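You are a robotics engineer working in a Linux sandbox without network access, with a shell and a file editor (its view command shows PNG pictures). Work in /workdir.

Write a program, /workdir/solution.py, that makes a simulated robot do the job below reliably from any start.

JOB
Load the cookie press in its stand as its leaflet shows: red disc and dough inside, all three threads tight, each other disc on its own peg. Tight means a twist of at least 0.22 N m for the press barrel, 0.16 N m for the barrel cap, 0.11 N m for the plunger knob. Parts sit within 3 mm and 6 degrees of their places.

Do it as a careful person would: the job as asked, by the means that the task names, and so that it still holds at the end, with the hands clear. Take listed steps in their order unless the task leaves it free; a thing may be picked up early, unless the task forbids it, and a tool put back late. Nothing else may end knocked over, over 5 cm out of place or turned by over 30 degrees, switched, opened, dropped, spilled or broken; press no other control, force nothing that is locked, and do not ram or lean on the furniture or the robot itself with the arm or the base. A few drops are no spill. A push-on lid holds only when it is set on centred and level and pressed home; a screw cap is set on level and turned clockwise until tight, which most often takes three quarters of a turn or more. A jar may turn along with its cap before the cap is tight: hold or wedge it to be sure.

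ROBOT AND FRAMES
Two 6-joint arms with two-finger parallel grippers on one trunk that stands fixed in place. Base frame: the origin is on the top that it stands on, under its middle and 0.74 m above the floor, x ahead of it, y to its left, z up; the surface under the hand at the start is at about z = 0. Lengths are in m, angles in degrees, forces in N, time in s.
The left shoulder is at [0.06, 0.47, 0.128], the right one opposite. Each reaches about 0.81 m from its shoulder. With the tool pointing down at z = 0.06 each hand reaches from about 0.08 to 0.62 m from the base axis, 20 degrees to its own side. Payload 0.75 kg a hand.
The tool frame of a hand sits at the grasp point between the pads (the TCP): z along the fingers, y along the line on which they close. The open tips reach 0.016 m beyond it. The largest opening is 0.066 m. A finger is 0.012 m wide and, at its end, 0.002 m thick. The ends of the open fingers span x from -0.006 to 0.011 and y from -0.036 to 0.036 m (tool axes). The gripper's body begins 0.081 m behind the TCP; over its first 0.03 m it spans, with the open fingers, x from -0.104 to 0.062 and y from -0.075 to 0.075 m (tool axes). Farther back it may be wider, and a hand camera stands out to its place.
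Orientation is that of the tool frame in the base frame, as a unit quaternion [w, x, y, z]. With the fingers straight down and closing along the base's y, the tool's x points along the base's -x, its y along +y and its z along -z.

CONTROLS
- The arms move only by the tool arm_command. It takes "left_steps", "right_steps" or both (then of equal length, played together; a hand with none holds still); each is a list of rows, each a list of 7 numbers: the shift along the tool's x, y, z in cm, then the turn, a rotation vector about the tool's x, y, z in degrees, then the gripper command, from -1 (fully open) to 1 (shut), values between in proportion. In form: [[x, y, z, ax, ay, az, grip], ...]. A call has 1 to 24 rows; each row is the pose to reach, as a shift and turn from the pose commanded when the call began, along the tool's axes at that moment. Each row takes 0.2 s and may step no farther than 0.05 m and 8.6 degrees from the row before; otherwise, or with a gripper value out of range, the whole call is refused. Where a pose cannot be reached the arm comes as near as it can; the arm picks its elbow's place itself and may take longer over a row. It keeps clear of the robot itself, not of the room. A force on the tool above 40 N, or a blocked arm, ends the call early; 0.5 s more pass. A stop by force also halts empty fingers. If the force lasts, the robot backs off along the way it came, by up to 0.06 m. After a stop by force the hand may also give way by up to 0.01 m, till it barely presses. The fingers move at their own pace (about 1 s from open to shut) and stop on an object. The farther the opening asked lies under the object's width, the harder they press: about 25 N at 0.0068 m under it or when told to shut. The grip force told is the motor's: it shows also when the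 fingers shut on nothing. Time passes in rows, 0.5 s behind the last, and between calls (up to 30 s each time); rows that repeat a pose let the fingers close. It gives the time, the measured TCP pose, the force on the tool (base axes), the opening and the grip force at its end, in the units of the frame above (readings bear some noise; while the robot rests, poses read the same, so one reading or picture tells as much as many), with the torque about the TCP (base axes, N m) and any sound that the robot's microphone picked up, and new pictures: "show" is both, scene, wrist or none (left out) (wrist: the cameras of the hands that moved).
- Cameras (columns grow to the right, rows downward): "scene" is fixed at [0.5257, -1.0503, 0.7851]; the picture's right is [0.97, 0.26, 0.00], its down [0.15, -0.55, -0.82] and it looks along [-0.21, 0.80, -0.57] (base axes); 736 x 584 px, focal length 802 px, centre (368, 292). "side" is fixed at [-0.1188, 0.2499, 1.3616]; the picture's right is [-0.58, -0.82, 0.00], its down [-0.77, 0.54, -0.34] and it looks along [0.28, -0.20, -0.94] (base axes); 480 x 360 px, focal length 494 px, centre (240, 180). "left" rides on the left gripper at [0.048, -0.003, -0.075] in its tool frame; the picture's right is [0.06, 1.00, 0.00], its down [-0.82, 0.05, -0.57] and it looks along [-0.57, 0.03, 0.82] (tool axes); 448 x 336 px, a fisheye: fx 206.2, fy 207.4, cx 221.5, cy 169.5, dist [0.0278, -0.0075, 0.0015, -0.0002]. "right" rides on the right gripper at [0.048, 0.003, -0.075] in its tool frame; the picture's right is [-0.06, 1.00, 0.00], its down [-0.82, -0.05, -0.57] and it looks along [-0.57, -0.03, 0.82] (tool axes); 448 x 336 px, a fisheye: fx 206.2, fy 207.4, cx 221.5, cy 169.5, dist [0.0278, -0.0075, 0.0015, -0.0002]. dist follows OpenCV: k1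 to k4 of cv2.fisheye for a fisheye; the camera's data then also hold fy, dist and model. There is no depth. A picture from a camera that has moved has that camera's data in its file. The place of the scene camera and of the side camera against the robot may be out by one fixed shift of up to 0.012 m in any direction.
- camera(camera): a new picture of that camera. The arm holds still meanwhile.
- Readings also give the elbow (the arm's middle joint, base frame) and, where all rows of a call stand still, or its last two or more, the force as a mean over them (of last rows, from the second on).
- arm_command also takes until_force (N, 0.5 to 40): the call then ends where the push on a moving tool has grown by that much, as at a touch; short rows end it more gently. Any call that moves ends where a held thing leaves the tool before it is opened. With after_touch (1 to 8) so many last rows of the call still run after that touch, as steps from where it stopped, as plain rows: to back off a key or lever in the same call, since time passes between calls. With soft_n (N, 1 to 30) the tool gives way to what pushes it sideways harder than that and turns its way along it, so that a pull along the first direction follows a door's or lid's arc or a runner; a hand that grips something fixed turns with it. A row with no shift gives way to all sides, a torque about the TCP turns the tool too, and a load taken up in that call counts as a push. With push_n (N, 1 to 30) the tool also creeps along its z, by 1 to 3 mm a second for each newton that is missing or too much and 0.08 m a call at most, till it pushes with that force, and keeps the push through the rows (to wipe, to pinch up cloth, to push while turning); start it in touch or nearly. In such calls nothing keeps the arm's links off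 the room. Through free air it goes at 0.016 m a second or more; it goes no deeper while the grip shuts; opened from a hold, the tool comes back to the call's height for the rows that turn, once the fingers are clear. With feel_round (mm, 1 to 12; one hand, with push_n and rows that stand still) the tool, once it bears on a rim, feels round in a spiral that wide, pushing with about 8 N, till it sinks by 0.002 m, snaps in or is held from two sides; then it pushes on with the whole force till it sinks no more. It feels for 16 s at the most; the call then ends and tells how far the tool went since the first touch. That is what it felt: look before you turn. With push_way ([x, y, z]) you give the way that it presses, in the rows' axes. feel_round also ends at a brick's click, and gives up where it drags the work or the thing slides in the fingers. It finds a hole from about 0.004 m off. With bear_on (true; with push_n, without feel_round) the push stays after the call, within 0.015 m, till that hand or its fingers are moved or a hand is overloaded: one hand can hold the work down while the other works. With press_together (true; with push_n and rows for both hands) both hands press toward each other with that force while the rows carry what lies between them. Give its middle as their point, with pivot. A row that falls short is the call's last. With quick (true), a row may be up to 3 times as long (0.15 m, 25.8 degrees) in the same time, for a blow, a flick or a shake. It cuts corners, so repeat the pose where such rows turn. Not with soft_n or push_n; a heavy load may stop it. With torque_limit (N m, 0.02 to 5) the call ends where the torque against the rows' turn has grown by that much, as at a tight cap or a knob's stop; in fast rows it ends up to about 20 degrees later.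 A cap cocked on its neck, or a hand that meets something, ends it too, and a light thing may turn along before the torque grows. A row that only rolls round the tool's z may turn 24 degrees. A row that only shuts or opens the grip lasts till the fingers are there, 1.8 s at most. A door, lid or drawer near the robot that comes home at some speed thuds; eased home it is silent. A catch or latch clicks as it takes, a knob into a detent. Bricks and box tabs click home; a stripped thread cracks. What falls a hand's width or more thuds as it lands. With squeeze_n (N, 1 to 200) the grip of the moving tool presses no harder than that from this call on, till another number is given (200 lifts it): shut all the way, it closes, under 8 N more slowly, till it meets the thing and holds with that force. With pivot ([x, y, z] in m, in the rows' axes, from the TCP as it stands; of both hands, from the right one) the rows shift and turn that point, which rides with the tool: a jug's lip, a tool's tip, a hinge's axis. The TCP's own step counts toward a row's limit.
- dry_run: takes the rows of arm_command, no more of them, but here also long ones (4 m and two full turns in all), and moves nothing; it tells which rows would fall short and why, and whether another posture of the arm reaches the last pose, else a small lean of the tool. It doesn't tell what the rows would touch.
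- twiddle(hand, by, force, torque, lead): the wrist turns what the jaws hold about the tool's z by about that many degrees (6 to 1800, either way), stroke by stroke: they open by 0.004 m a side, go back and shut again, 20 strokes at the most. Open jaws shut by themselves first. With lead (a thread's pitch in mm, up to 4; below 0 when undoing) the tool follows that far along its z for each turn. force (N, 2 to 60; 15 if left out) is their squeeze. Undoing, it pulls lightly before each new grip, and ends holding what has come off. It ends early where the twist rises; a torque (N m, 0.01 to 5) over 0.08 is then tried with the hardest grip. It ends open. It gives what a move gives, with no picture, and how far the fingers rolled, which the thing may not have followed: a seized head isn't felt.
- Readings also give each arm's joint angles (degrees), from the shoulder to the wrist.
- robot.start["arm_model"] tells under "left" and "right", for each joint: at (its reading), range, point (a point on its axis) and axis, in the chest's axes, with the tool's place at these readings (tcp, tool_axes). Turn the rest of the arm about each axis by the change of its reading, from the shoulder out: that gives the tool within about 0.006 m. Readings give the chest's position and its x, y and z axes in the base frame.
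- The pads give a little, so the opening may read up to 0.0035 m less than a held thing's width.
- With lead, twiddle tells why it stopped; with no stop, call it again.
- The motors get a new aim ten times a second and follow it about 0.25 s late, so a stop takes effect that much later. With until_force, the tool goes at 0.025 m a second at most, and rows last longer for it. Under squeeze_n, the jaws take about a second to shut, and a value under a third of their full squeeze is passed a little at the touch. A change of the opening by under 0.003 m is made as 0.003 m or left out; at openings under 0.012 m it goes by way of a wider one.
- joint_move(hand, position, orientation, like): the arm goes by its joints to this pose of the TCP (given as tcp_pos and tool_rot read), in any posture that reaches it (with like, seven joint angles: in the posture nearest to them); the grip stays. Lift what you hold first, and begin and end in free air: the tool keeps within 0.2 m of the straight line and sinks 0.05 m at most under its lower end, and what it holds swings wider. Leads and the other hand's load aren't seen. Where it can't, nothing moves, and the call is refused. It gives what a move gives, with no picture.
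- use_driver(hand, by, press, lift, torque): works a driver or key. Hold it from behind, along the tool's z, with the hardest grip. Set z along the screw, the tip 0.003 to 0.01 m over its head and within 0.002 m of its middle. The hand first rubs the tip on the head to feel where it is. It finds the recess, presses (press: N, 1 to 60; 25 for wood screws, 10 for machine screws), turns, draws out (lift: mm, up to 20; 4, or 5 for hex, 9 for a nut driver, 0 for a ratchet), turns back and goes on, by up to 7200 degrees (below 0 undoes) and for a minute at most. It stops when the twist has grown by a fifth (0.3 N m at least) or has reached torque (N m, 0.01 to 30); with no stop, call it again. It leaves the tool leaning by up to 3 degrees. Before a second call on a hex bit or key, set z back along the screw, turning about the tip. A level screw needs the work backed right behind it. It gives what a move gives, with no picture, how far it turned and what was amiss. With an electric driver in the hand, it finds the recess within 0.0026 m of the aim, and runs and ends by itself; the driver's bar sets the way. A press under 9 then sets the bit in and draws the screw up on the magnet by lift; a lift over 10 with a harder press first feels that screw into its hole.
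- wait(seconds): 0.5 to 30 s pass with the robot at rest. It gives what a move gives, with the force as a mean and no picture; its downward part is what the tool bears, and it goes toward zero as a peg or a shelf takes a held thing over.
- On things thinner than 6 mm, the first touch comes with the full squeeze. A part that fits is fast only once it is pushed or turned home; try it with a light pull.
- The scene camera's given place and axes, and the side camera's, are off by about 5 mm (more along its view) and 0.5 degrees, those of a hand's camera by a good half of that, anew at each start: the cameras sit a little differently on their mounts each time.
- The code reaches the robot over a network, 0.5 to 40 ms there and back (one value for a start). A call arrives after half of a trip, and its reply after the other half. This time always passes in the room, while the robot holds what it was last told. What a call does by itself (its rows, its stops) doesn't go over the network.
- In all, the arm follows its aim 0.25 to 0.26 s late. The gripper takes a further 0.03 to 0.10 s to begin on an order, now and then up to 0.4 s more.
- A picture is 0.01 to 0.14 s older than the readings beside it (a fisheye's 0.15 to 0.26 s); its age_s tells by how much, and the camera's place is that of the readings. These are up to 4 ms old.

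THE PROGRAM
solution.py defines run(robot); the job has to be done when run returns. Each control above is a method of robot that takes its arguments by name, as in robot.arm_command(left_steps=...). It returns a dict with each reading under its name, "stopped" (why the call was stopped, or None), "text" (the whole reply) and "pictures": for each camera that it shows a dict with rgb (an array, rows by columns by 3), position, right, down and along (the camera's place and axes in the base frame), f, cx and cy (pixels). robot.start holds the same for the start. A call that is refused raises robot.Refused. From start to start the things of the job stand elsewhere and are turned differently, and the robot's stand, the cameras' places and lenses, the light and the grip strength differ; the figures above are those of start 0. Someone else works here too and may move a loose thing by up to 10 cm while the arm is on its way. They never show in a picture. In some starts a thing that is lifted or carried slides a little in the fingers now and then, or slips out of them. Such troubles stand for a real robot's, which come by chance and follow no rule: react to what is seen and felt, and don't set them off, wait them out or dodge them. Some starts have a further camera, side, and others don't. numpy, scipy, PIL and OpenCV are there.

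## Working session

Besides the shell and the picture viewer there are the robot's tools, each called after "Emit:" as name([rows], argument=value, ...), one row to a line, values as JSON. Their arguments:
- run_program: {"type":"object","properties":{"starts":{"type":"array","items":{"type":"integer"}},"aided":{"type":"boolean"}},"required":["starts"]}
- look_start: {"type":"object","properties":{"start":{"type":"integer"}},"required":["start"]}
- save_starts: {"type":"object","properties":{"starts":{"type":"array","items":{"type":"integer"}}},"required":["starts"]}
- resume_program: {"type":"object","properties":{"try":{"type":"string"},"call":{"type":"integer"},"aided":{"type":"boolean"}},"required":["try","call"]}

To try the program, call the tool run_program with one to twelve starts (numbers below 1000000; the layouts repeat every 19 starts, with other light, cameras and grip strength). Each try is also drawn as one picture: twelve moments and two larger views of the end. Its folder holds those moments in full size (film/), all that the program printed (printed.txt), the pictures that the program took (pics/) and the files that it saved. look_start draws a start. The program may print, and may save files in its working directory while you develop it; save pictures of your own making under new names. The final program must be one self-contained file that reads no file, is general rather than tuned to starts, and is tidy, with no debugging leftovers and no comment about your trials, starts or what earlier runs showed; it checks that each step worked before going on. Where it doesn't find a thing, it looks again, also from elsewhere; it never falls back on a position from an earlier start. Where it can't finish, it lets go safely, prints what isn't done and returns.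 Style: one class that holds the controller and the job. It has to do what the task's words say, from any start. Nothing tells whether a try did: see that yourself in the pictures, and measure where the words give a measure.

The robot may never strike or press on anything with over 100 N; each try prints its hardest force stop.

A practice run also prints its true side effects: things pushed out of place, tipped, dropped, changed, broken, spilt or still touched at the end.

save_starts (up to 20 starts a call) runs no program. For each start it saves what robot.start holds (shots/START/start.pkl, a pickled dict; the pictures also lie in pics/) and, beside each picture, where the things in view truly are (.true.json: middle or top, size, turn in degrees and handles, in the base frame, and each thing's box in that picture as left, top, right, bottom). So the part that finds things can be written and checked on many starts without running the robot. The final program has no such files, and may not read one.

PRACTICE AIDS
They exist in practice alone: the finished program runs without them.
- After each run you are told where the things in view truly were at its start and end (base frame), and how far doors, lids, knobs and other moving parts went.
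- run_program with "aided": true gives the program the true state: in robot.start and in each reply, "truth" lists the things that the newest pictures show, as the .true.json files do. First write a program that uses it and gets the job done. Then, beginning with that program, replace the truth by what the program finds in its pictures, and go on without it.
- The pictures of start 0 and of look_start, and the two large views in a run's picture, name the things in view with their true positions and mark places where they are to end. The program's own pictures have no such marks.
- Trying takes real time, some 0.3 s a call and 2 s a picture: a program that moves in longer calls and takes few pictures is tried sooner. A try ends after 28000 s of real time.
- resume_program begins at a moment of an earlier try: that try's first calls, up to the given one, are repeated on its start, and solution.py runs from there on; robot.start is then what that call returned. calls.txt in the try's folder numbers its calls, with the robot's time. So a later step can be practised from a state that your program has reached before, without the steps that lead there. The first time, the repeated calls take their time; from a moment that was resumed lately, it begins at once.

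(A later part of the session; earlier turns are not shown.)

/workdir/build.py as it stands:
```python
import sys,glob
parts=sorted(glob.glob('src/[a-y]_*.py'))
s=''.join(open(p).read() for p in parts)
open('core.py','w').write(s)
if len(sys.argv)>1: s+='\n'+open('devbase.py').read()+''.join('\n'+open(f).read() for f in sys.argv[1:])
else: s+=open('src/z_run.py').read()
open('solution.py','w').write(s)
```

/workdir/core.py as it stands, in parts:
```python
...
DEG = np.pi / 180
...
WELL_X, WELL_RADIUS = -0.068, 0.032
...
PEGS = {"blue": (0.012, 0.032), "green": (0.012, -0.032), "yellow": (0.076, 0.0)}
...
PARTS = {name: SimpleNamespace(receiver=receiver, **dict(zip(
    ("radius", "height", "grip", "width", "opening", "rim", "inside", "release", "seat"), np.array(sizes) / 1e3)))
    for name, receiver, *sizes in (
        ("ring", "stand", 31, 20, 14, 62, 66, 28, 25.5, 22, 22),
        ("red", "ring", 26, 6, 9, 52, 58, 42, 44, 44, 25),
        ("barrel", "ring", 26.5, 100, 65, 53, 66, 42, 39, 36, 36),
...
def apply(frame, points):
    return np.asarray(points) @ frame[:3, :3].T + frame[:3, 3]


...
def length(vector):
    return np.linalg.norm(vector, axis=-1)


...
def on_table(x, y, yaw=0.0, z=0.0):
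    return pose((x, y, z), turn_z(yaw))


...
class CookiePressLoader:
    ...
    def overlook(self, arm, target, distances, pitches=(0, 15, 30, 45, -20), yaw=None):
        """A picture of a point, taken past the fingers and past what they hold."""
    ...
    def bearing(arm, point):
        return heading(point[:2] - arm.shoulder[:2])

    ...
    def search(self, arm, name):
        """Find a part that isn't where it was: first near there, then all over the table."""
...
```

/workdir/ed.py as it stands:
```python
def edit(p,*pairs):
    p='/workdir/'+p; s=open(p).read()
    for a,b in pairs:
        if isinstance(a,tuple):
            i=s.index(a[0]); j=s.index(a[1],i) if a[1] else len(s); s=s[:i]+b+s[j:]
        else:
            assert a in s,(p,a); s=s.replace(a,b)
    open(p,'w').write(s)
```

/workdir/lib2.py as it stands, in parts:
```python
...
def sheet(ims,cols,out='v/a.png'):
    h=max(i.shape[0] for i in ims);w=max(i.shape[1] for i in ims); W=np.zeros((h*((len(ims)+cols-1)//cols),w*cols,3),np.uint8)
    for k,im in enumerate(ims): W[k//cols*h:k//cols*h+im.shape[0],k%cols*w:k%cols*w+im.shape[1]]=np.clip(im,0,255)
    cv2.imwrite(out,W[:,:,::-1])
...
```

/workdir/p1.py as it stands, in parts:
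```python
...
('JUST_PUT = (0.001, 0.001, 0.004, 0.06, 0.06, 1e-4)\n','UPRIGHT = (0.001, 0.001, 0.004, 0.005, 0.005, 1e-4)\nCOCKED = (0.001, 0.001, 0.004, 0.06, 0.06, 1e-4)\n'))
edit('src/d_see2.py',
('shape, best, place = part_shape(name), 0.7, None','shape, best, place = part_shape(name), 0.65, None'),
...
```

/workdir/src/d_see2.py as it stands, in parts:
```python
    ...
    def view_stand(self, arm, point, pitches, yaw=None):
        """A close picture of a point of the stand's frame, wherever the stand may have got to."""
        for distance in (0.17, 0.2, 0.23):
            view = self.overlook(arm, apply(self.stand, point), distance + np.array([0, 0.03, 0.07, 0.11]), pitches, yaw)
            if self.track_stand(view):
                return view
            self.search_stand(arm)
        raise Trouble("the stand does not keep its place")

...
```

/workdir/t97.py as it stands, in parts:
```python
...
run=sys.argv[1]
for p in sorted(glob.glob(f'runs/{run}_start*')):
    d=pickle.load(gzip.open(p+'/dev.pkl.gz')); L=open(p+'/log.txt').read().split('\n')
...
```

```bash
cd /workdir; ls runs/095_start161 runs/095_start161/film; ls runs/095_start161/pics | wc -l; head -c 600 runs/095_start161/calls.txt; ls *.md *.txt 2>/dev/null; ls e*.py x*.py; grep -l -iE "undo|loosen|breakaway" *.py | head; grep -E "stroke|wind " runs/094_start141/log.txt | cut -c1-230
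```

```text
runs/095_start161:
calls.txt
film
film.png
pics
printed.txt
solution.py

runs/095_start161/film:
00_0s.png
01_46s.png
02_92s.png
03_177s.png
04_276s.png
05_425s.png
06_583s.png
07_757s.png
08_933s.png
09_1148s.png
10_1415s.png
11_1669s.png
372
1 1.2 s joint_move
2 2.8 s joint_move
3 3.8 s wait
4 3.8 s camera
5 5.3 s joint_move
6 6.3 s wait
7 6.3 s camera
8 8.3 s joint_move
9 9.3 s wait
10 9.3 s camera
11 11.1 s joint_move
12 12.1 s wait
13 12.1 s camera
14 13.5 s joint_move
15 14.6 s wait
16 14.6 s camera
17 16.5 s joint_move
18 17.5 s wait
19 17.5 s camera
20 19.9 s joint_move
21 20.9 s wait
22 20.9 s camera
23 22.6 s joint_move
24 23.6 s wait
25 23.7 s camera
26 25.1 s joint_move
27 26.1 s wait
28 26.1 s camera
29 28.0 s joint_move
30 29.0 s wait
31 29.0 s camera
32 31.1 s joint_move
33 32.1 s wait
34 32.1 s camera
35 34.4 s jointo1.txt
o2.txt
e1.py
e10.py
e11.py
e12.py
e13.py
e14.py
e15.py
e16.py
e17.py
e18.py
e19.py
e2.py
e20.py
e21.py
e3.py
e4.py
e5.py
e6.py
e7.py
e7b.py
e8.py
e9.py
ed.py
ef.py
x1.py
x2.py
core.py
solution.py
solution_084.py
solution_091.py
solution_095.py
 plan screw barrel 6.24 right lean 22 stroke 90 holder [-43.  65.  38. -69.  56.  89.] lean 65
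   [305] stroke 90 False wind run Fz -0.5 Mz 0.05 gf 32.6 33.0 hold [-0. -1. -1.]  TRUTH barrel [-0.4 -0.1] z35 t0 y134 | ring [-0.4 -0.1] z22 t0 y77
   [318] stroke 90 False wind run Fz 1.2 Mz 0.09 gf 32.7 33.2 hold [ 0. -1. -2.]  TRUTH barrel [-0.3 -1.1] z34 t0 y44 | ring [-0.3 -1.1] z22 t0 y77
   [332] stroke 90 False wind run Fz 0.0 Mz 0.03 gf 33.0 32.5 hold [-1. -1. -4.]  TRUTH barrel [ 0.7 -1. ] z33 t0 y-46 | ring [ 0.7 -1. ] z22 t0 y76
   [346] stroke 90 False wind run Fz 0.9 Mz 0.04 gf 32.9 32.9 hold [-1. -1. -2.]  TRUTH barrel [ 0.7 -1. ] z33 t0 y-136 | ring [ 0.7 -1. ] z22 t0 y75
   [360] stroke 90 False wind run Fz 0.4 Mz 0.0 gf 32.5 32.5 hold [-2. -1. -0.]  TRUTH barrel [ 0.6 -0. ] z32 t0 y134 | ring [ 0.6 -0. ] z22 t0 y75
   [374] stroke 79 False wind run Fz 0.2 Mz 0.05 gf 32.9 32.9 hold [-2. -2.  1.]  TRUTH barrel [0.5 1. ] z31 t0 y54 | ring [0.5 1. ] z22 t0 y74
   wind barrel True M [0, 6, 8, 41, 44] H [-12, -9, -7, 27, 31] F [2, 2]
   [391] stroke 18 True wind wind Fz 2.8 Mz 0.44 gf 33.2 31.2 hold [-2. -2.  0.]  TRUTH barrel [ 0.6 -0. ] z31 t0 y34 | ring [ 0.6 -0. ] z22 t0 y67
 plan screw cap 1.75 right lean 0 stroke 320 holder [-50.  48.  78.  37. -37. -29.] lean 85
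   [611] stroke 320 False wind run Fz 0.1 Mz 0.02 gf 33.3 32.7 hold [-1. -3. -1.]  TRUTH cap [ 0.7 -1. ] z121 t0 y-75 | barrel [ 0.7 -1. ] z31 t0 y33
   [627] stroke 207 False wind run Fz 3.3 Mz 0.23 gf 32.7 32.9 hold [-2. -3. -3.]  TRUTH cap [-0.3 -1.1] z119 t0 y77 | barrel [-0.3 -1.1] z31 t0 y31
   wind cap True M [25, 31, 32, 29] H [16, 28, 27, 35] F [3, 10]
   [646] stroke 13 True wind wind Fz 10.2 Mz 0.29 gf 33.0 33.1 hold [-2. -3. -3.]  TRUTH cap [-0.4 -0.1] z119 t0 y62 | barrel [-0.4 -0.1] z31 t0 y30
 plan screw knob 4.36 right lean 12 stroke 110 holder [-42.  58.  45.  88. -59. -78.] lean 85
   [746] stroke 110 False wind run Fz -0.8 Mz 0.06 gf 32.9 33.4 hold [-1. -2. -0.]  TRUTH knob [-0.4 -0.1] z176 t0 y99 | plunger [-0.4 -0.1] z91 t0 y164
   [759] stroke 110 False wind run Fz -1.5 Mz 0.02 gf 33.3 32.3 hold [-1. -2. -6.]  TRUTH knob [0.5 1. ] z176 t0 y-11 | plunger [0.5 1. ] z91 t0 y164
   [773] stroke 110 False wind run Fz 0.2 Mz 0.05 gf 32.8 33.3 hold [-0. -2. -2.]  TRUTH knob [-0.4 -0.1] z176 t0 y-121 | plunger [-0.4 -0.1] z91 t0 y164
   [787] stroke 110 False wind run Fz 0.2 Mz 0.06 gf 33.1 33.0 hold [-0. -2. -2.]  TRUTH knob [-1.4 -0.3] z175 t0 y129 | plunger [-1.4 -0.3] z91 t0 y164
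   [800] stroke 110 False wind run Fz 0.7 Mz 0.06 gf 32.9 33.1 hold [-0. -2. -2.]  TRUTH knob [-0.5  0.8] z175 t0 y19 | plunger [-0.5  0.8] z91 t0 y164
   [814] stroke 110 False wind run Fz -0.7 Mz 0.04 gf 33.1 33.6 hold [-1. -2. -4.]  TRUTH knob [ 0.6 -0. ] z175 t0 y-91 | plunger [ 0.6 -0. ] z91 t0 y163
   [828] stroke 110 False wind run Fz 0.0 Mz 0.04 gf 32.8 32.4 hold [ 0. -1. -2.]  TRUTH knob [-1.1 -2.2] z174 t0 y160 | plunger [-1.1 -2.2] z91 t0 y163
   [841] stroke 110 False wind run Fz 0.1 Mz 0.04 gf 33.0 33.0 hold [-1. -2. -0.]  TRUTH knob [-0.3 -1.1] z174 t0 y50 | plunger [-0.3 -1.1] z91 t0 y164
   [855] stroke 110 False wind run Fz -0.8 Mz 0.07 gf 32.8 33.2 hold [-1. -2.  1.]  TRUTH knob [ 0.7 -1. ] z173 t0 y-60 | plunger [ 0.7 -1. ] z91 t0 y148
   [869] stroke 110 False wind run Fz 0.0 Mz 0.05 gf 33.1 32.9 hold [-1. -2.  2.]  TRUTH knob [-0.2 -2.1] z173 t0 y-170 | plunger [-0.2 -2.1] z91 t0 y147
   [883] stroke 110 False wind run Fz 0.6 Mz 0.06 gf 32.7 32.9 hold [-0. -2.  2.]  TRUTH knob [-1.1 -2.2] z173 t0 y80 | plunger [-1.1 -2.2] z91 t0 y145
   [896] stroke 110 False wind run Fz 0.7 Mz 0.06 gf 32.6 33.1 hold [-1. -3. -2.]  TRUTH knob [-0.4 -0.1] z172 t0 y-31 | plunger [-0.4 -0.1] z91 t0 y145
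   [909] stroke 110 False wind run Fz 0.5 Mz 0.06 gf 33.3 32.9 hold [-0. -2. -2.]  TRUTH knob [-1.2 -1.2] z172 t0 y-141 | plunger [-1.2 -1.2] z91 t0 y145
   [922] stroke 110 False wind run Fz 0.0 Mz 0.04 gf 32.7 33.3 hold [-0. -2.  1.]  TRUTH knob [-1.2 -1.2] z172 t0 y110 | plunger [-1.2 -1.2] z91 t0 y145
   [935] stroke 110 False wind run Fz -0.3 Mz 0.06 gf 32.7 32.7 hold [-1. -3. -2.]  TRUTH knob [-0.4 -0.1] z171 t0 y0 | plunger [-0.4 -0.1] z91 t0 y145
   [949] stroke 110 False wind run Fz 1.5 Mz 0.06 gf 32.7 32.9 hold [-1. -3.  3.]  TRUTH knob [ 0.7 -1. ] z171 t0 y-110 | plunger [ 0.7 -1. ] z91 t0 y144
   [963] stroke 111 False wind run Fz 0.0 Mz 0.07 gf 33.2 33.0 hold [-0. -2.  3.]  TRUTH knob [ 0.6 -0. ] z170 t0 y139 | plunger [ 0.6 -0. ] z91 t0 y144
   [977] stroke 110 False wind run Fz 0.2 Mz 0.06 gf 32.9 32.4 hold [ 0. -2. -4.]  TRUTH knob [-0.4 -0.1] z170 t0 y30 | plunger [-0.4 -0.1] z91 t0 y145
   [991] stroke 110 False wind run Fz 0.6 Mz 0.05 gf 32.8 33.3 hold [-0. -3.  0.]  TRUTH knob [-1.4 -0.3] z170 t0 y-80 | plunger [-1.4 -0.3] z91 t0 y131
   [1004] stroke 58 False wind run Fz 1.9 Mz 0.0 gf 32.8 33.3 hold [-1. -3. -3.]  TRUTH knob [-0.5  0.8] z169 t0 y-138 | plunger [-0.5  0.8] z91 t0 y131
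   wind knob True M [5, 2, 2, 4, 5, 6, 6, 14, 13] H [0, 4, 3, 6, 10] F [2, 2, 2]
   [1025] stroke 34 True wind wind Fz 1.6 Mz 0.13 gf 33.1 32.8 hold [-0. -2. -3.]  TRUTH knob [-0.3 -1.1] z169 t0 y-173 | plunger [-0.3 -1.1] z91 t0 y126
   wind knob False M [15, 17, 8, 8, 12, 12, 15, 12, 12, 8, 13, 12, 9, 17, 13, 18, 11, 7, 6, 7, 8, 11, 20, 13, 18, 28, 14] H [16, 7, 17, 16, 5] F [3, 6, 6, 10, 9, 14, 12, 16, 16]
   [1064] stroke 100 False wind push Fz -0.4 Mz 0.14 gf 33.5 33.1 hold [ 0. -2. -3.]  TRUTH knob [-0.4 -0.1] z169 t0 y87 | plunger [-0.4 -0.1] z91 t0 y43
   wind knob False M [15, 12, 10, 9, 8, 11, 15, 11, 5, 6, 6, 7, 15, 20, 11, 13, 14, 16, 13, 7, 21, 28, 28, 34, 41, 33, 12] H [20, 24, 31, 33, 12] F [3, 5, 4, 13, 9, 15, 15, 19, 18]
   [1103] stroke 99 False wind push Fz 0.7 Mz 0.12 gf 28.1 33.6 hold [ 1. -2. -8.]  TRUTH knob [1.6 0.1] z169 t0 y-9 | plunger [1.6 0.1] z91 t0 y-53
```

```bash
cd /workdir && cat > t101.py <<'E'
from lib2 import *
run=sys.argv[1]; ims=[]
for p in sorted(glob.glob(f'runs/{run}_start*')):
    im=cv2.imread(p+'/film.png')[:,:,::-1][660:900,280:540]; im=cv2.resize(im,None,fx=1.45,fy=1.45,interpolation=cv2.INTER_CUBIC); ims.append(im)
    f=sorted(glob.glob(p+'/film/*'))[-1]; im=cv2.imread(f)[:,:,::-1]; ims[-1]=im=np.ascontiguousarray(cv2.resize(im[170:440,270:600],None,fx=1.2,fy=1.2,interpolation=cv2.INTER_CUBIC)); cv2.putText(im,p[-3:],(4,18),0,.6,(0,0,0),2)
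sheet(ims,4)
E
python3 t101.py 095
```

```text
(no output)
```

View /workdir/v/a.png

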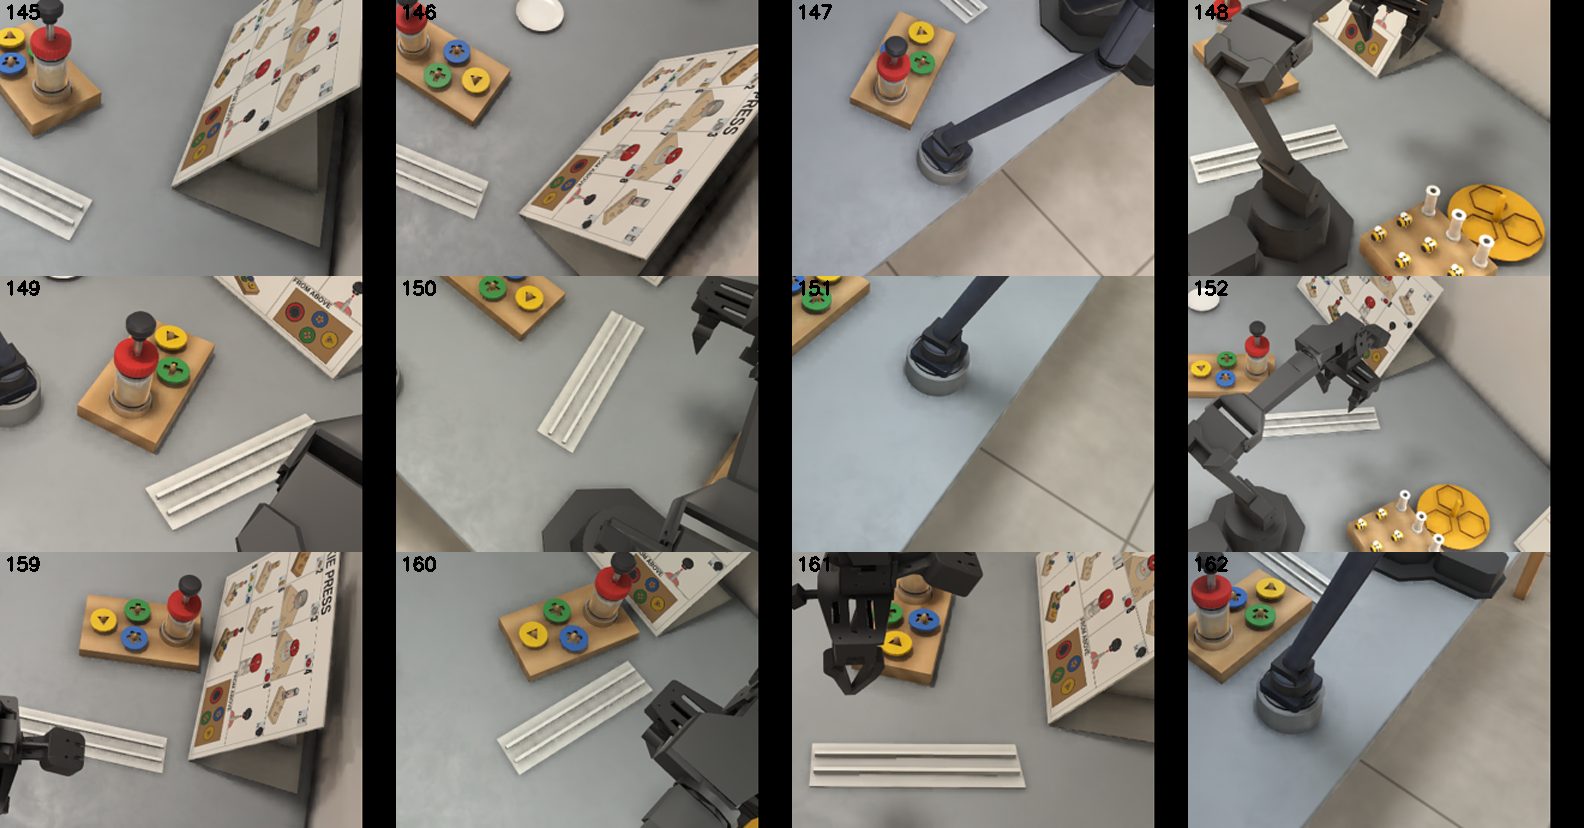

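```bash
cd /workdir && cat > t101.py <<'E'
from lib2 import *
run=sys.argv[1]; ims=[]
for p in sorted(glob.glob(f'runs/{run}_start*')):
    f=sorted(glob.glob(p+'/film/*'))[-1]; im=cv2.imread(f)[:,:,::-1]; im=np.ascontiguousarray(cv2.resize(im,None,fx=.6,fy=.6,interpolation=cv2.INTER_AREA)); cv2.putText(im,p[-3:],(4,18),0,.6,(0,0,0),2); ims.append(im)
sheet(ims,4)
E
python3 t101.py 095
cat > t102.py <<'E'
from lib2 import *
# stand x y yaw; ring blue red green yellow dough plunger barrel cap knob (mm)
D={145:(255,-80,149, 313,-116,228,-101,314,-117,260,-47,190,-42,313,-118,312,-116,313,-116,313,-116,312,-116),
146:(243,-50,10, 176,-62,249,-17,176,-63,260,-79,318,-36,175,-63,175,-62,176,-62,176,-62,175,-62),
147:(192,-65,-64, 162,-4,225,-61,162,-5,169,-89,224,-135,164,-4,161,-4,162,-4,162,-4,161,-4),
148:(208,-73,-90, 208,-6,241,-85,209,-6,175,-87,206,-148,207,-7,207,-6,208,-6,208,-6,207,-6),
149:(209,-80,28, 148,-113,204,-47,147,-112,235,-103,277,-45,149,-114,149,-113,148,-113,148,-113,149,-113),
150:(312,-17,-90, 313,52,344,-28,314,53,280,-28,311,-93,315,53,312,53,313,52,313,52,312,53),
151:(263,37,-94, 267,106,295,24,267,105,231,27,258,-38,269,107,267,105,267,106,267,106,267,105),
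152:(202,-59,153, 262,-90,176,-83,262,-90,207,-25,134,-24,263,-91,261,-91,262,-90,262,-90,261,-91),
159:(383,23,-170, 450,36,376,-10,450,35,365,53,308,8,452,36,450,37,450,36,450,36,450,37),
160:(392,-101,176, 460,-106,378,-134,461,-106,383,-70,316,-94,462,-104,460,-106,460,-106,460,-106,460,-106),
161:(306,-79,-95, 311,-10,336,-92,309,-10,274,-87,298,-156,309,-11,310,-10,311,-10,311,-10,310,-10),
162:(166,-82,-93, 168,-14,199,-95,168,-16,133,-92,163,-157,167,-16,167,-15,168,-14,168,-14,167,-15)}
N='ring blue red green yellow dough plunger barrel cap knob'.split(); print(N)
for s,d in D.items():
    F=on_table(d[0]/1e3,d[1]/1e3,d[2]*DEG); P=dict(zip(N,np.reshape(d[3:],(-1,2))/1e3))
    print(s,np.array([length(P[n]-(apply(F,(*PEGS.get(n,(WELL_X,0)),0))[:2] if PARTS[n].receiver=='stand' else P[PARTS[n].receiver])) for n in N]).round(4)*1e3)
E
python3 t102.py; awk '{print $4}' runs/095_start161/calls.txt | sort | uniq -c; ls runs/095_start161/pics | grep png | tr '\n' ' '
```

```text
['ring', 'blue', 'red', 'green', 'yellow', 'dough', 'plunger', 'barrel', 'cap', 'knob']
145 [1.  0.3 1.4 1.3 1.2 2.  1.  0.  0.  0. ]
146 [0.2 0.7 1.  0.6 0.8 1.4 1.  0.  0.  0. ]
147 [0.2 1.3 1.  1.  2.1 2.  1.  0.  0.  0. ]
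148 [1.  1.  1.  2.2 2.2 1.4 1.  0.  0.  0. ]
149 [1.4 1.1 1.4 0.5 1.1 1.4 1.  0.  0.  0. ]
150 [1.4 1.  1.4 1.  1.  2.2 1.4 0.  0.  0. ]
151 [1.4 1.5 1.  0.8 0.9 2.2 1.  0.  0.  0. ]
152 [0.6 1.2 0.  1.2 0.6 1.4 1.4 0.  0.  0. ]
159 [1.2 1.  1.  0.8 1.8 2.  1.  0.  0.  0. ]
160 [0.3 1.9 1.  1.9 1.7 2.8 0.  0.  0.  0. ]
161 [1.6 1.9 2.  1.5 1.9 2.2 1.  0.  0.  0. ]
162 [1.6 1.8 2.  0.5 1.3 2.2 1.4 0.  0.  0. ]
    702 arm_command
    182 camera
    176 joint_move
    182 wait
000_left.png 000_right.png 000_scene.png 000_side.png 004_left.png 008_left.png 011_left.png 015_left.png 018_left.png 022_left.png 025_left.png 029_left.png 032_left.png 036_left.png 039_left.png 044_right.png 048_right.png 051_right.png 055_right.png 058_right.png 062_right.png 065_right.png 069_right.png 072_right.png 076_right.png 079_right.png 085_left.png 089_left.png 092_left.png 096_left.png 099_left.png 1007_right.png 1020_right.png 102_left.png 1032_right.png 1045_right.png 1059_right.png 106_left.png 1071_right.png 1083_right.png 1096_right.png 109_left.png 1110_right.png 1148_right.png 115_right.png 118_right.png 1196_right.png 1201_right.png 1204_right.png 1211_right.png 1214_right.png 1218_right.png 1226_right.png 122_right.png 1235_right.png 1240_right.png 1243_right.png 1249_right.png 1254_right.png 125_right.png 1260_right.png 1264_right.png 1272_right.png 1278_right.png 1281_right.png 1290_right.png 1293_right.png 1298_right.png 129_right.png 1303_right.png 1309_right.png 132_right.png 135_right.png 142_right.png 146_right.png 153_right.png 158_right.png 165_right.png 174_right.png 180_right.png 188_right.png 191_right.png 194_right.png 201_right.png 206_right.png 213_right.png 223_right.png 228_right.png 231_right.png 242_left.png 246_left.png 258_left.png 263_left.png 272_left.png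 282_left.png 285_right.png 311_left.png 314_left.png 321_left.png 326_left.png 334_left.png 346_left.png 349_right.png 358_left.png 363_left.png 375_right.png 389_right.png 403_right.png 415_right.png 429_right.png 443_right.png 455_right.png 483_right.png 489_left.png 492_left.png 499_left.png 505_left.png 511_left.png 517_left.png 523_right.png 546_left.png 550_left.png 555_left.png 558_left.png 569_left.png 574_left.png 581_left.png 586_left.png 594_left.png 597_left.png 602_left.png 605_left.png 613_left.png 618_left.png 621_left.png 624_left.png 627_left.png 630_left.png 633_left.png 636_left.png 639_left.png 642_left.png 645_left.png 648_left.png 652_left.png 655_left.png 658_left.png 661_left.png 674_right.png 677_right.png 680_right.png 688_left.png 691_left.png 698_left.png 703_left.png 709_left.png 715_left.png 718_left.png 724_left.png 729_left.png 734_left.png 745_right.png 760_right.png 773_right.png 802_right.png 809_right.png 812_right.png 822_right.png 826_right.png 832_right.png 840_right.png 844_right.png 847_right.png 854_right.png 860_left.png 871_right.png 883_right.png 895_right.png 908_right.png 920_right.png 933_right.png 946_right.png 958_right.png 970_right.png 983_right.png 995_right.png 
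```

View /workdir/v/a.png

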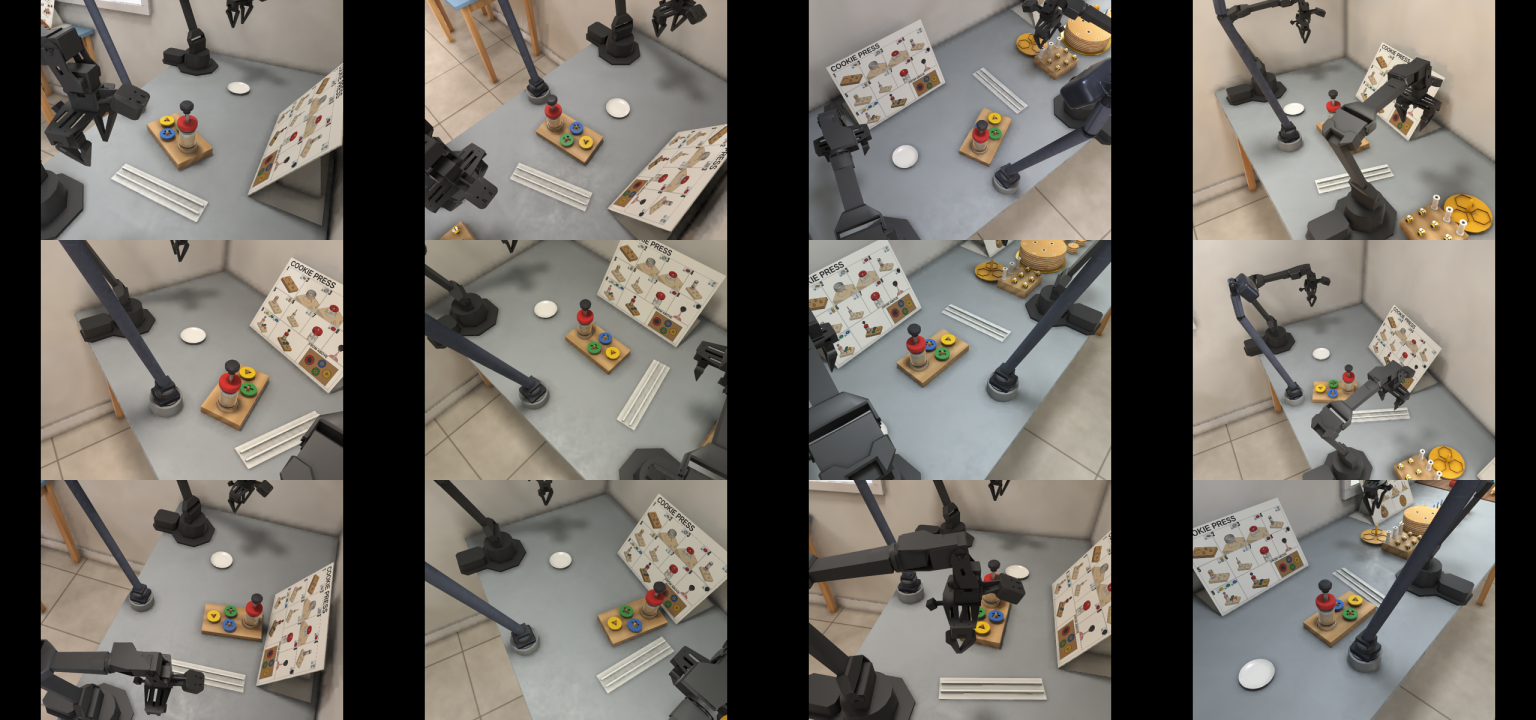

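```bash
cd /workdir && cat > t103.py <<'E'
from lib2 import *
p=f'runs/{sys.argv[1]}/pics/'; ims=[]
for f in sorted(glob.glob(p+'*.png'),key=lambda f:int(f.split('/')[-1].split('_')[0])):
    n=int(f.split('/')[-1].split('_')[0])
    if int(sys.argv[2])<=n<=int(sys.argv[3]):
        im=np.ascontiguousarray(cv2.resize(cv2.imread(f)[:,:,::-1],None,fx=.8,fy=.8,interpolation=cv2.INTER_AREA)); cv2.putText(im,f.split('/')[-1][:-4],(4,18),0,.6,(255,255,0),2); ims.append(im)
sheet(ims,5)
E
python3 t103.py 095_start161 594 698; cat runs/095_start161/pics/618_left.json; sed -n '/^def stand_guess/,/^def /p;/^def stand_shape/,/^def /p;/^def fit(/,/^def /p' core.py
```

```text
{"position": [0.2038, -0.0214, 0.2477], "right": [0.8113, 0.5846, -0.0084], "down": [0.3824, -0.5196, 0.7641], "along": [0.4423, -0.6231, -0.6451], "f": 206.2, "cx": 221.5, "cy": 169.5, "fy": 207.4, "dist": [0.0278, -0.0075, 0.0015, -0.0002], "model": "fisheye", "age_s": 0.229}def stand_shape(eye):
    corners = np.c_[STAND_HALF * [(-1, -1), (1, -1), (1, 1), (-1, 1)], np.full(4, STAND_TOP)]
    curves = []
    for start, end in zip(corners, np.roll(corners, -1, 0)):
        facing = (eye - start) @ np.cross(end - start, UP) / length(end - start) / length(eye)
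        if not 0 < facing < 0.15:
            curves.append(line(start, end, "wood"))
        if facing > 0.15:
            curves.append(line(start * (1, 1, 0), end * (1, 1, 0), "wood", 0.2))
    curves.append(circle(WELL_RADIUS, STAND_TOP, "light", inside=False, centre=(WELL_X, 0), count=48))
    return curves + [circle(BOSS_RADIUS, BOSS_TOP, "light", weight=0.5, centre=peg, count=20) for peg in PEGS.values()]


def part_shape(name):
def fit(views, shape, frame, doubt, reaches=(8, 4, 2.5, 2.5), pivot=None):
    """Move a shape's pose till its curves lie on the pictures' edges.

    `doubt` is the spread of the first guess: three shifts and three turns in the frame `pivot`.
    `share` in the result is the part of the visible outline that fits.
    """
    pivot = pose(frame[:3, 3]) if pivot is None else pivot
    local = inverse(pivot) @ frame
    prior = 1 / np.asarray(doubt, float) ** 2
    x = np.zeros(6)
    for reach in reaches:
        edges = [(view, *find_edges(view, shape, pivot @ nudge(x) @ local, reach)) for view in views]
        visible, strength = (np.concatenate([each[k] for each in edges]) for k in (4, 5))

        def misses(x):
            moved = pivot @ nudge(x) @ local
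            return np.concatenate([((project(view, apply(moved, points)) - pixels) * across).sum(1)
                                   for view, points, pixels, across, _, _ in edges])

        miss = misses(x)
        slopes = np.stack([(misses(x + 1e-5 * e) - miss) / 1e-5 for e in np.eye(6)], axis=1)
        step = np.zeros(6)
        for scale in reach * np.array([0.8, 0.5, 0.3, 0.2, 0.2]):
            weights = visible * strength / (1 + ((miss + slopes @ step) / scale) ** 2) / (0.25 * reach) ** 2
            information = slopes.T @ (slopes * weights[:, None])
            step = -np.linalg.solve(information + np.diag(prior), slopes.T @ (weights * miss) + prior * x)
        x = x + step
    tolerance = 0.7 + 0.06 / min(length((view.pose - frame)[:3, 3]) for view in views)
    support = (visible * np.minimum(2 * strength, 1) * (np.abs(misses(x)) < tolerance)).sum()
    return SimpleNamespace(pose=pivot @ nudge(x) @ local, information=information, support=support,
                           share=support / max(visible.sum(), 1), visible=visible.sum())


def leaning_barrels(view, frame):
def stand_guess(view):
    """The pose at which the stand's top covers the most wood in one picture, up to a half turn."""
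    cell = 0.005
    grid = table_grid(cell, STAND_TOP)
    pixels = project(view, grid)
    wood = np.where(is_wood(sample(view.rgb, pixels)), 1.0, -1.0) * (sample(view.free, pixels) > 0.99)
    x, y = kernel_grid(cell, 0.16)
    best, guess = -np.inf, None
    for yaw in np.arange(0, 180, 4) * DEG:
        beyond = np.maximum(np.abs(x * np.cos(yaw) + y * np.sin(yaw)) - STAND_HALF[0],
                            np.abs(y * np.cos(yaw) - x * np.sin(yaw)) - STAND_HALF[1])
        score = matched(wood, (beyond < 0) - 0.7 * ((beyond > 0) & (beyond < 0.02)))
        if score.max() > best:
            best, guess = score.max(), on_table(*grid.reshape(-1, 3)[score.argmax(), :2], yaw)
    return guess


def leaflet_shape(eye):
```

View /workdir/v/a.png

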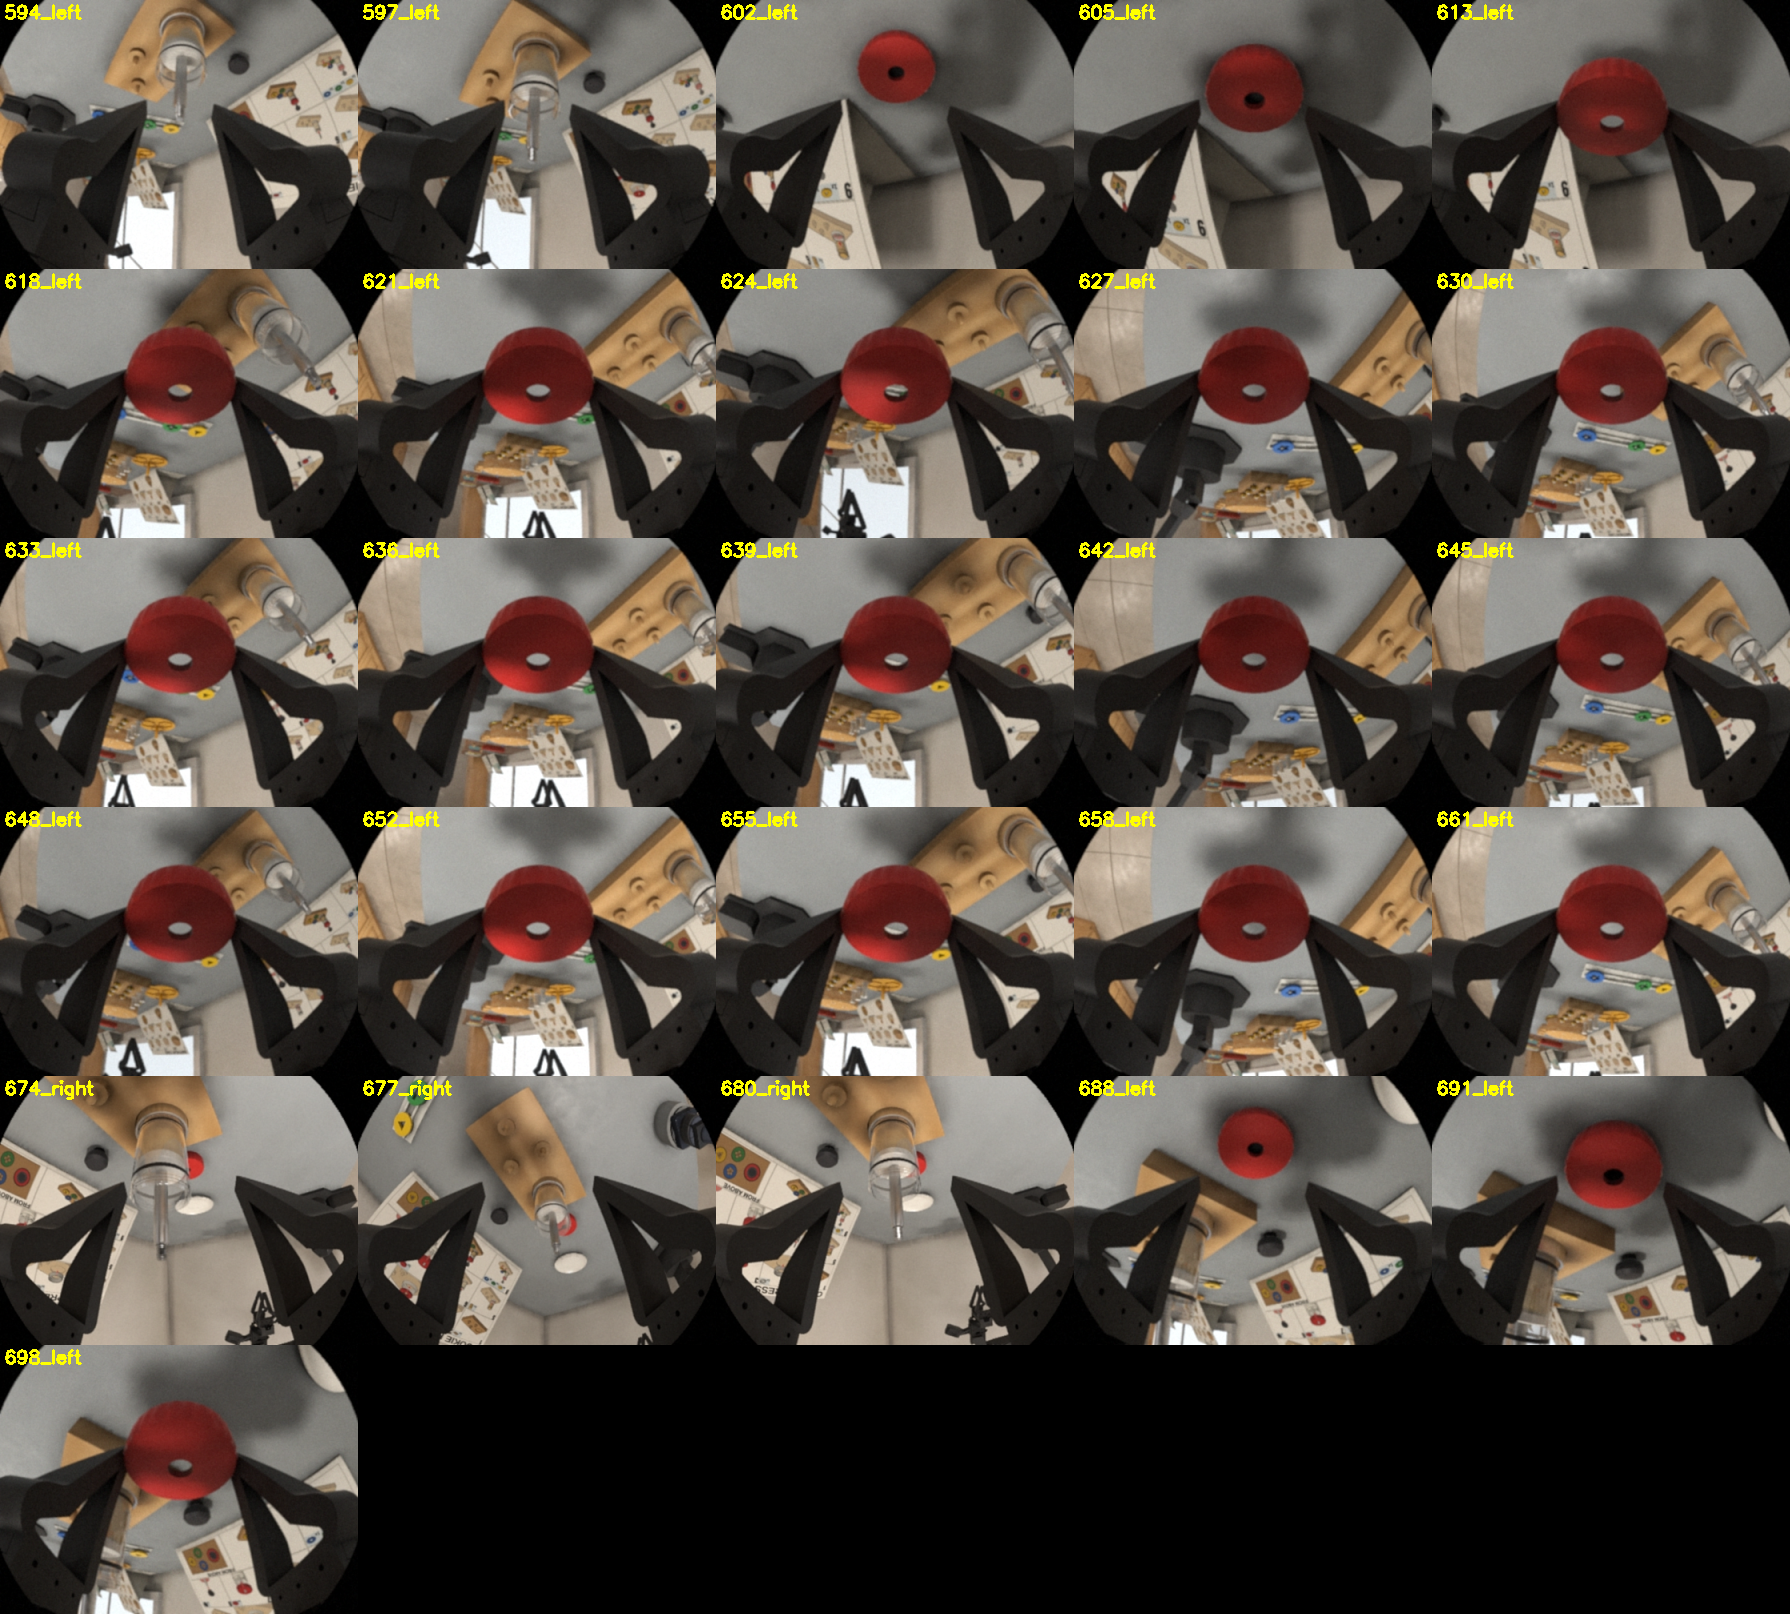

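```bash
cd /workdir && cat runs/0[6-9]*/log.txt 2>/dev/null | grep -ioE "(sound|heard|microphone)[^|]{0,70}" | sed -E 's/[0-9.]+/N/g' | sort | uniq -c | sort -rn | head; grep -il crack runs/*/log.txt runs/*/printed.txt | head; echo; grep -h "stand False" runs/09[024]*/log.txt runs/08[5-9]*/log.txt | cut -c1-100 | head -40; grep -h "stand True" runs/09[024]*/log.txt runs/08[5-9]*/log.txt | wc -l; for d in runs/090_* runs/092_* runs/094_*; do echo $d $(grep -E "stroke.*TRUTH knob" $d/log.txt | tail -4 | python3 -c "
import sys,re
r=[[int(x) for x in re.findall(r' y(-?\d+)',l)] for l in sys.stdin]; d=[a-b for a,b in r]; print([ (x-y+180)%360-180 for x,y in zip(d,d[1:])])") $(grep "wind knob" $d/log.txt | tail -2 | python3 -c "
import sys,re,numpy as np
print([int(np.convolve(eval(re.search(r'M (\[.*?\])',l)[1]),np.ones(3)/3).max()) for l in sys.stdin])"); done
```

```text
      5 heard: thud 
      1 heard: thud

770
runs/090_start110 [9, 8, 1] [44, 38]
runs/090_start122 [5, 22, 0] [46, 30]
runs/090_start123 [6, 16, 0] [15, 13]
runs/090_start124 [0, 0, 0] [24, 26]
runs/090_start125 [7, 13, 0] [10, 9]
runs/090_start126 [9, 9, 1] [28, 30]
runs/090_start127 [7, 13, 0] [59, 52]
runs/090_start128 [12, 9, 0] [38, 43]
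runs/090_start129 [11, 15, -1] [35, 35]
runs/090_start130 [24, 14, -1] [24, 21]
runs/090_start131 [7, 12, 0] [15, 14]
runs/090_start132 [11, 6, 0] [23, 29]
runs/092_start134 [8, 14, 1] [29, 19]
runs/092_start140 [] []
runs/092_start142 [6, 17, 0] [36, 36]
runs/092_start143 [17, 12, -1] [21, 25]
runs/094_start13 [14, 18, 1] [29, 31]
runs/094_start140 [44, 9, 0] [15, 12]
runs/094_start141 [30, 17, 0] [20, 36]
runs/094_start143 [12, 10, -1] [17, 23]
```

```bash
cd /workdir && for n in 621 636 652; do cut -c1-42 runs/095_start161/pics/${n}_left.json; done; python3 - <<'E'
from ed import edit
edit('src/d_see2.py',
('''        for distance in (0.17, 0.2, 0.23):
            view = self.overlook(arm, apply(self.stand, point), distance + np.array([0, 0.03, 0.07, 0.11]), pitches, yaw)
''','''        for distance, aside in ((0.17, 0), (0.2, 0), (0.2, 35), (0.23, -35)):
            target = apply(self.stand, point)
            towards = (self.bearing(arm, target) if yaw is None else yaw) + aside * DEG
            view = self.overlook(arm, target, distance + np.array([0, 0.03, 0.07, 0.11]), pitches, towards)
'''))
E
python3 build.py x2.py e16.py
```

```text
{"position": [0.0852, -0.0517, 0.2411], "r
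{"position": [0.0705, -0.0452, 0.2412], "r
{"position": [0.0686, -0.0452, 0.241], "ri
```

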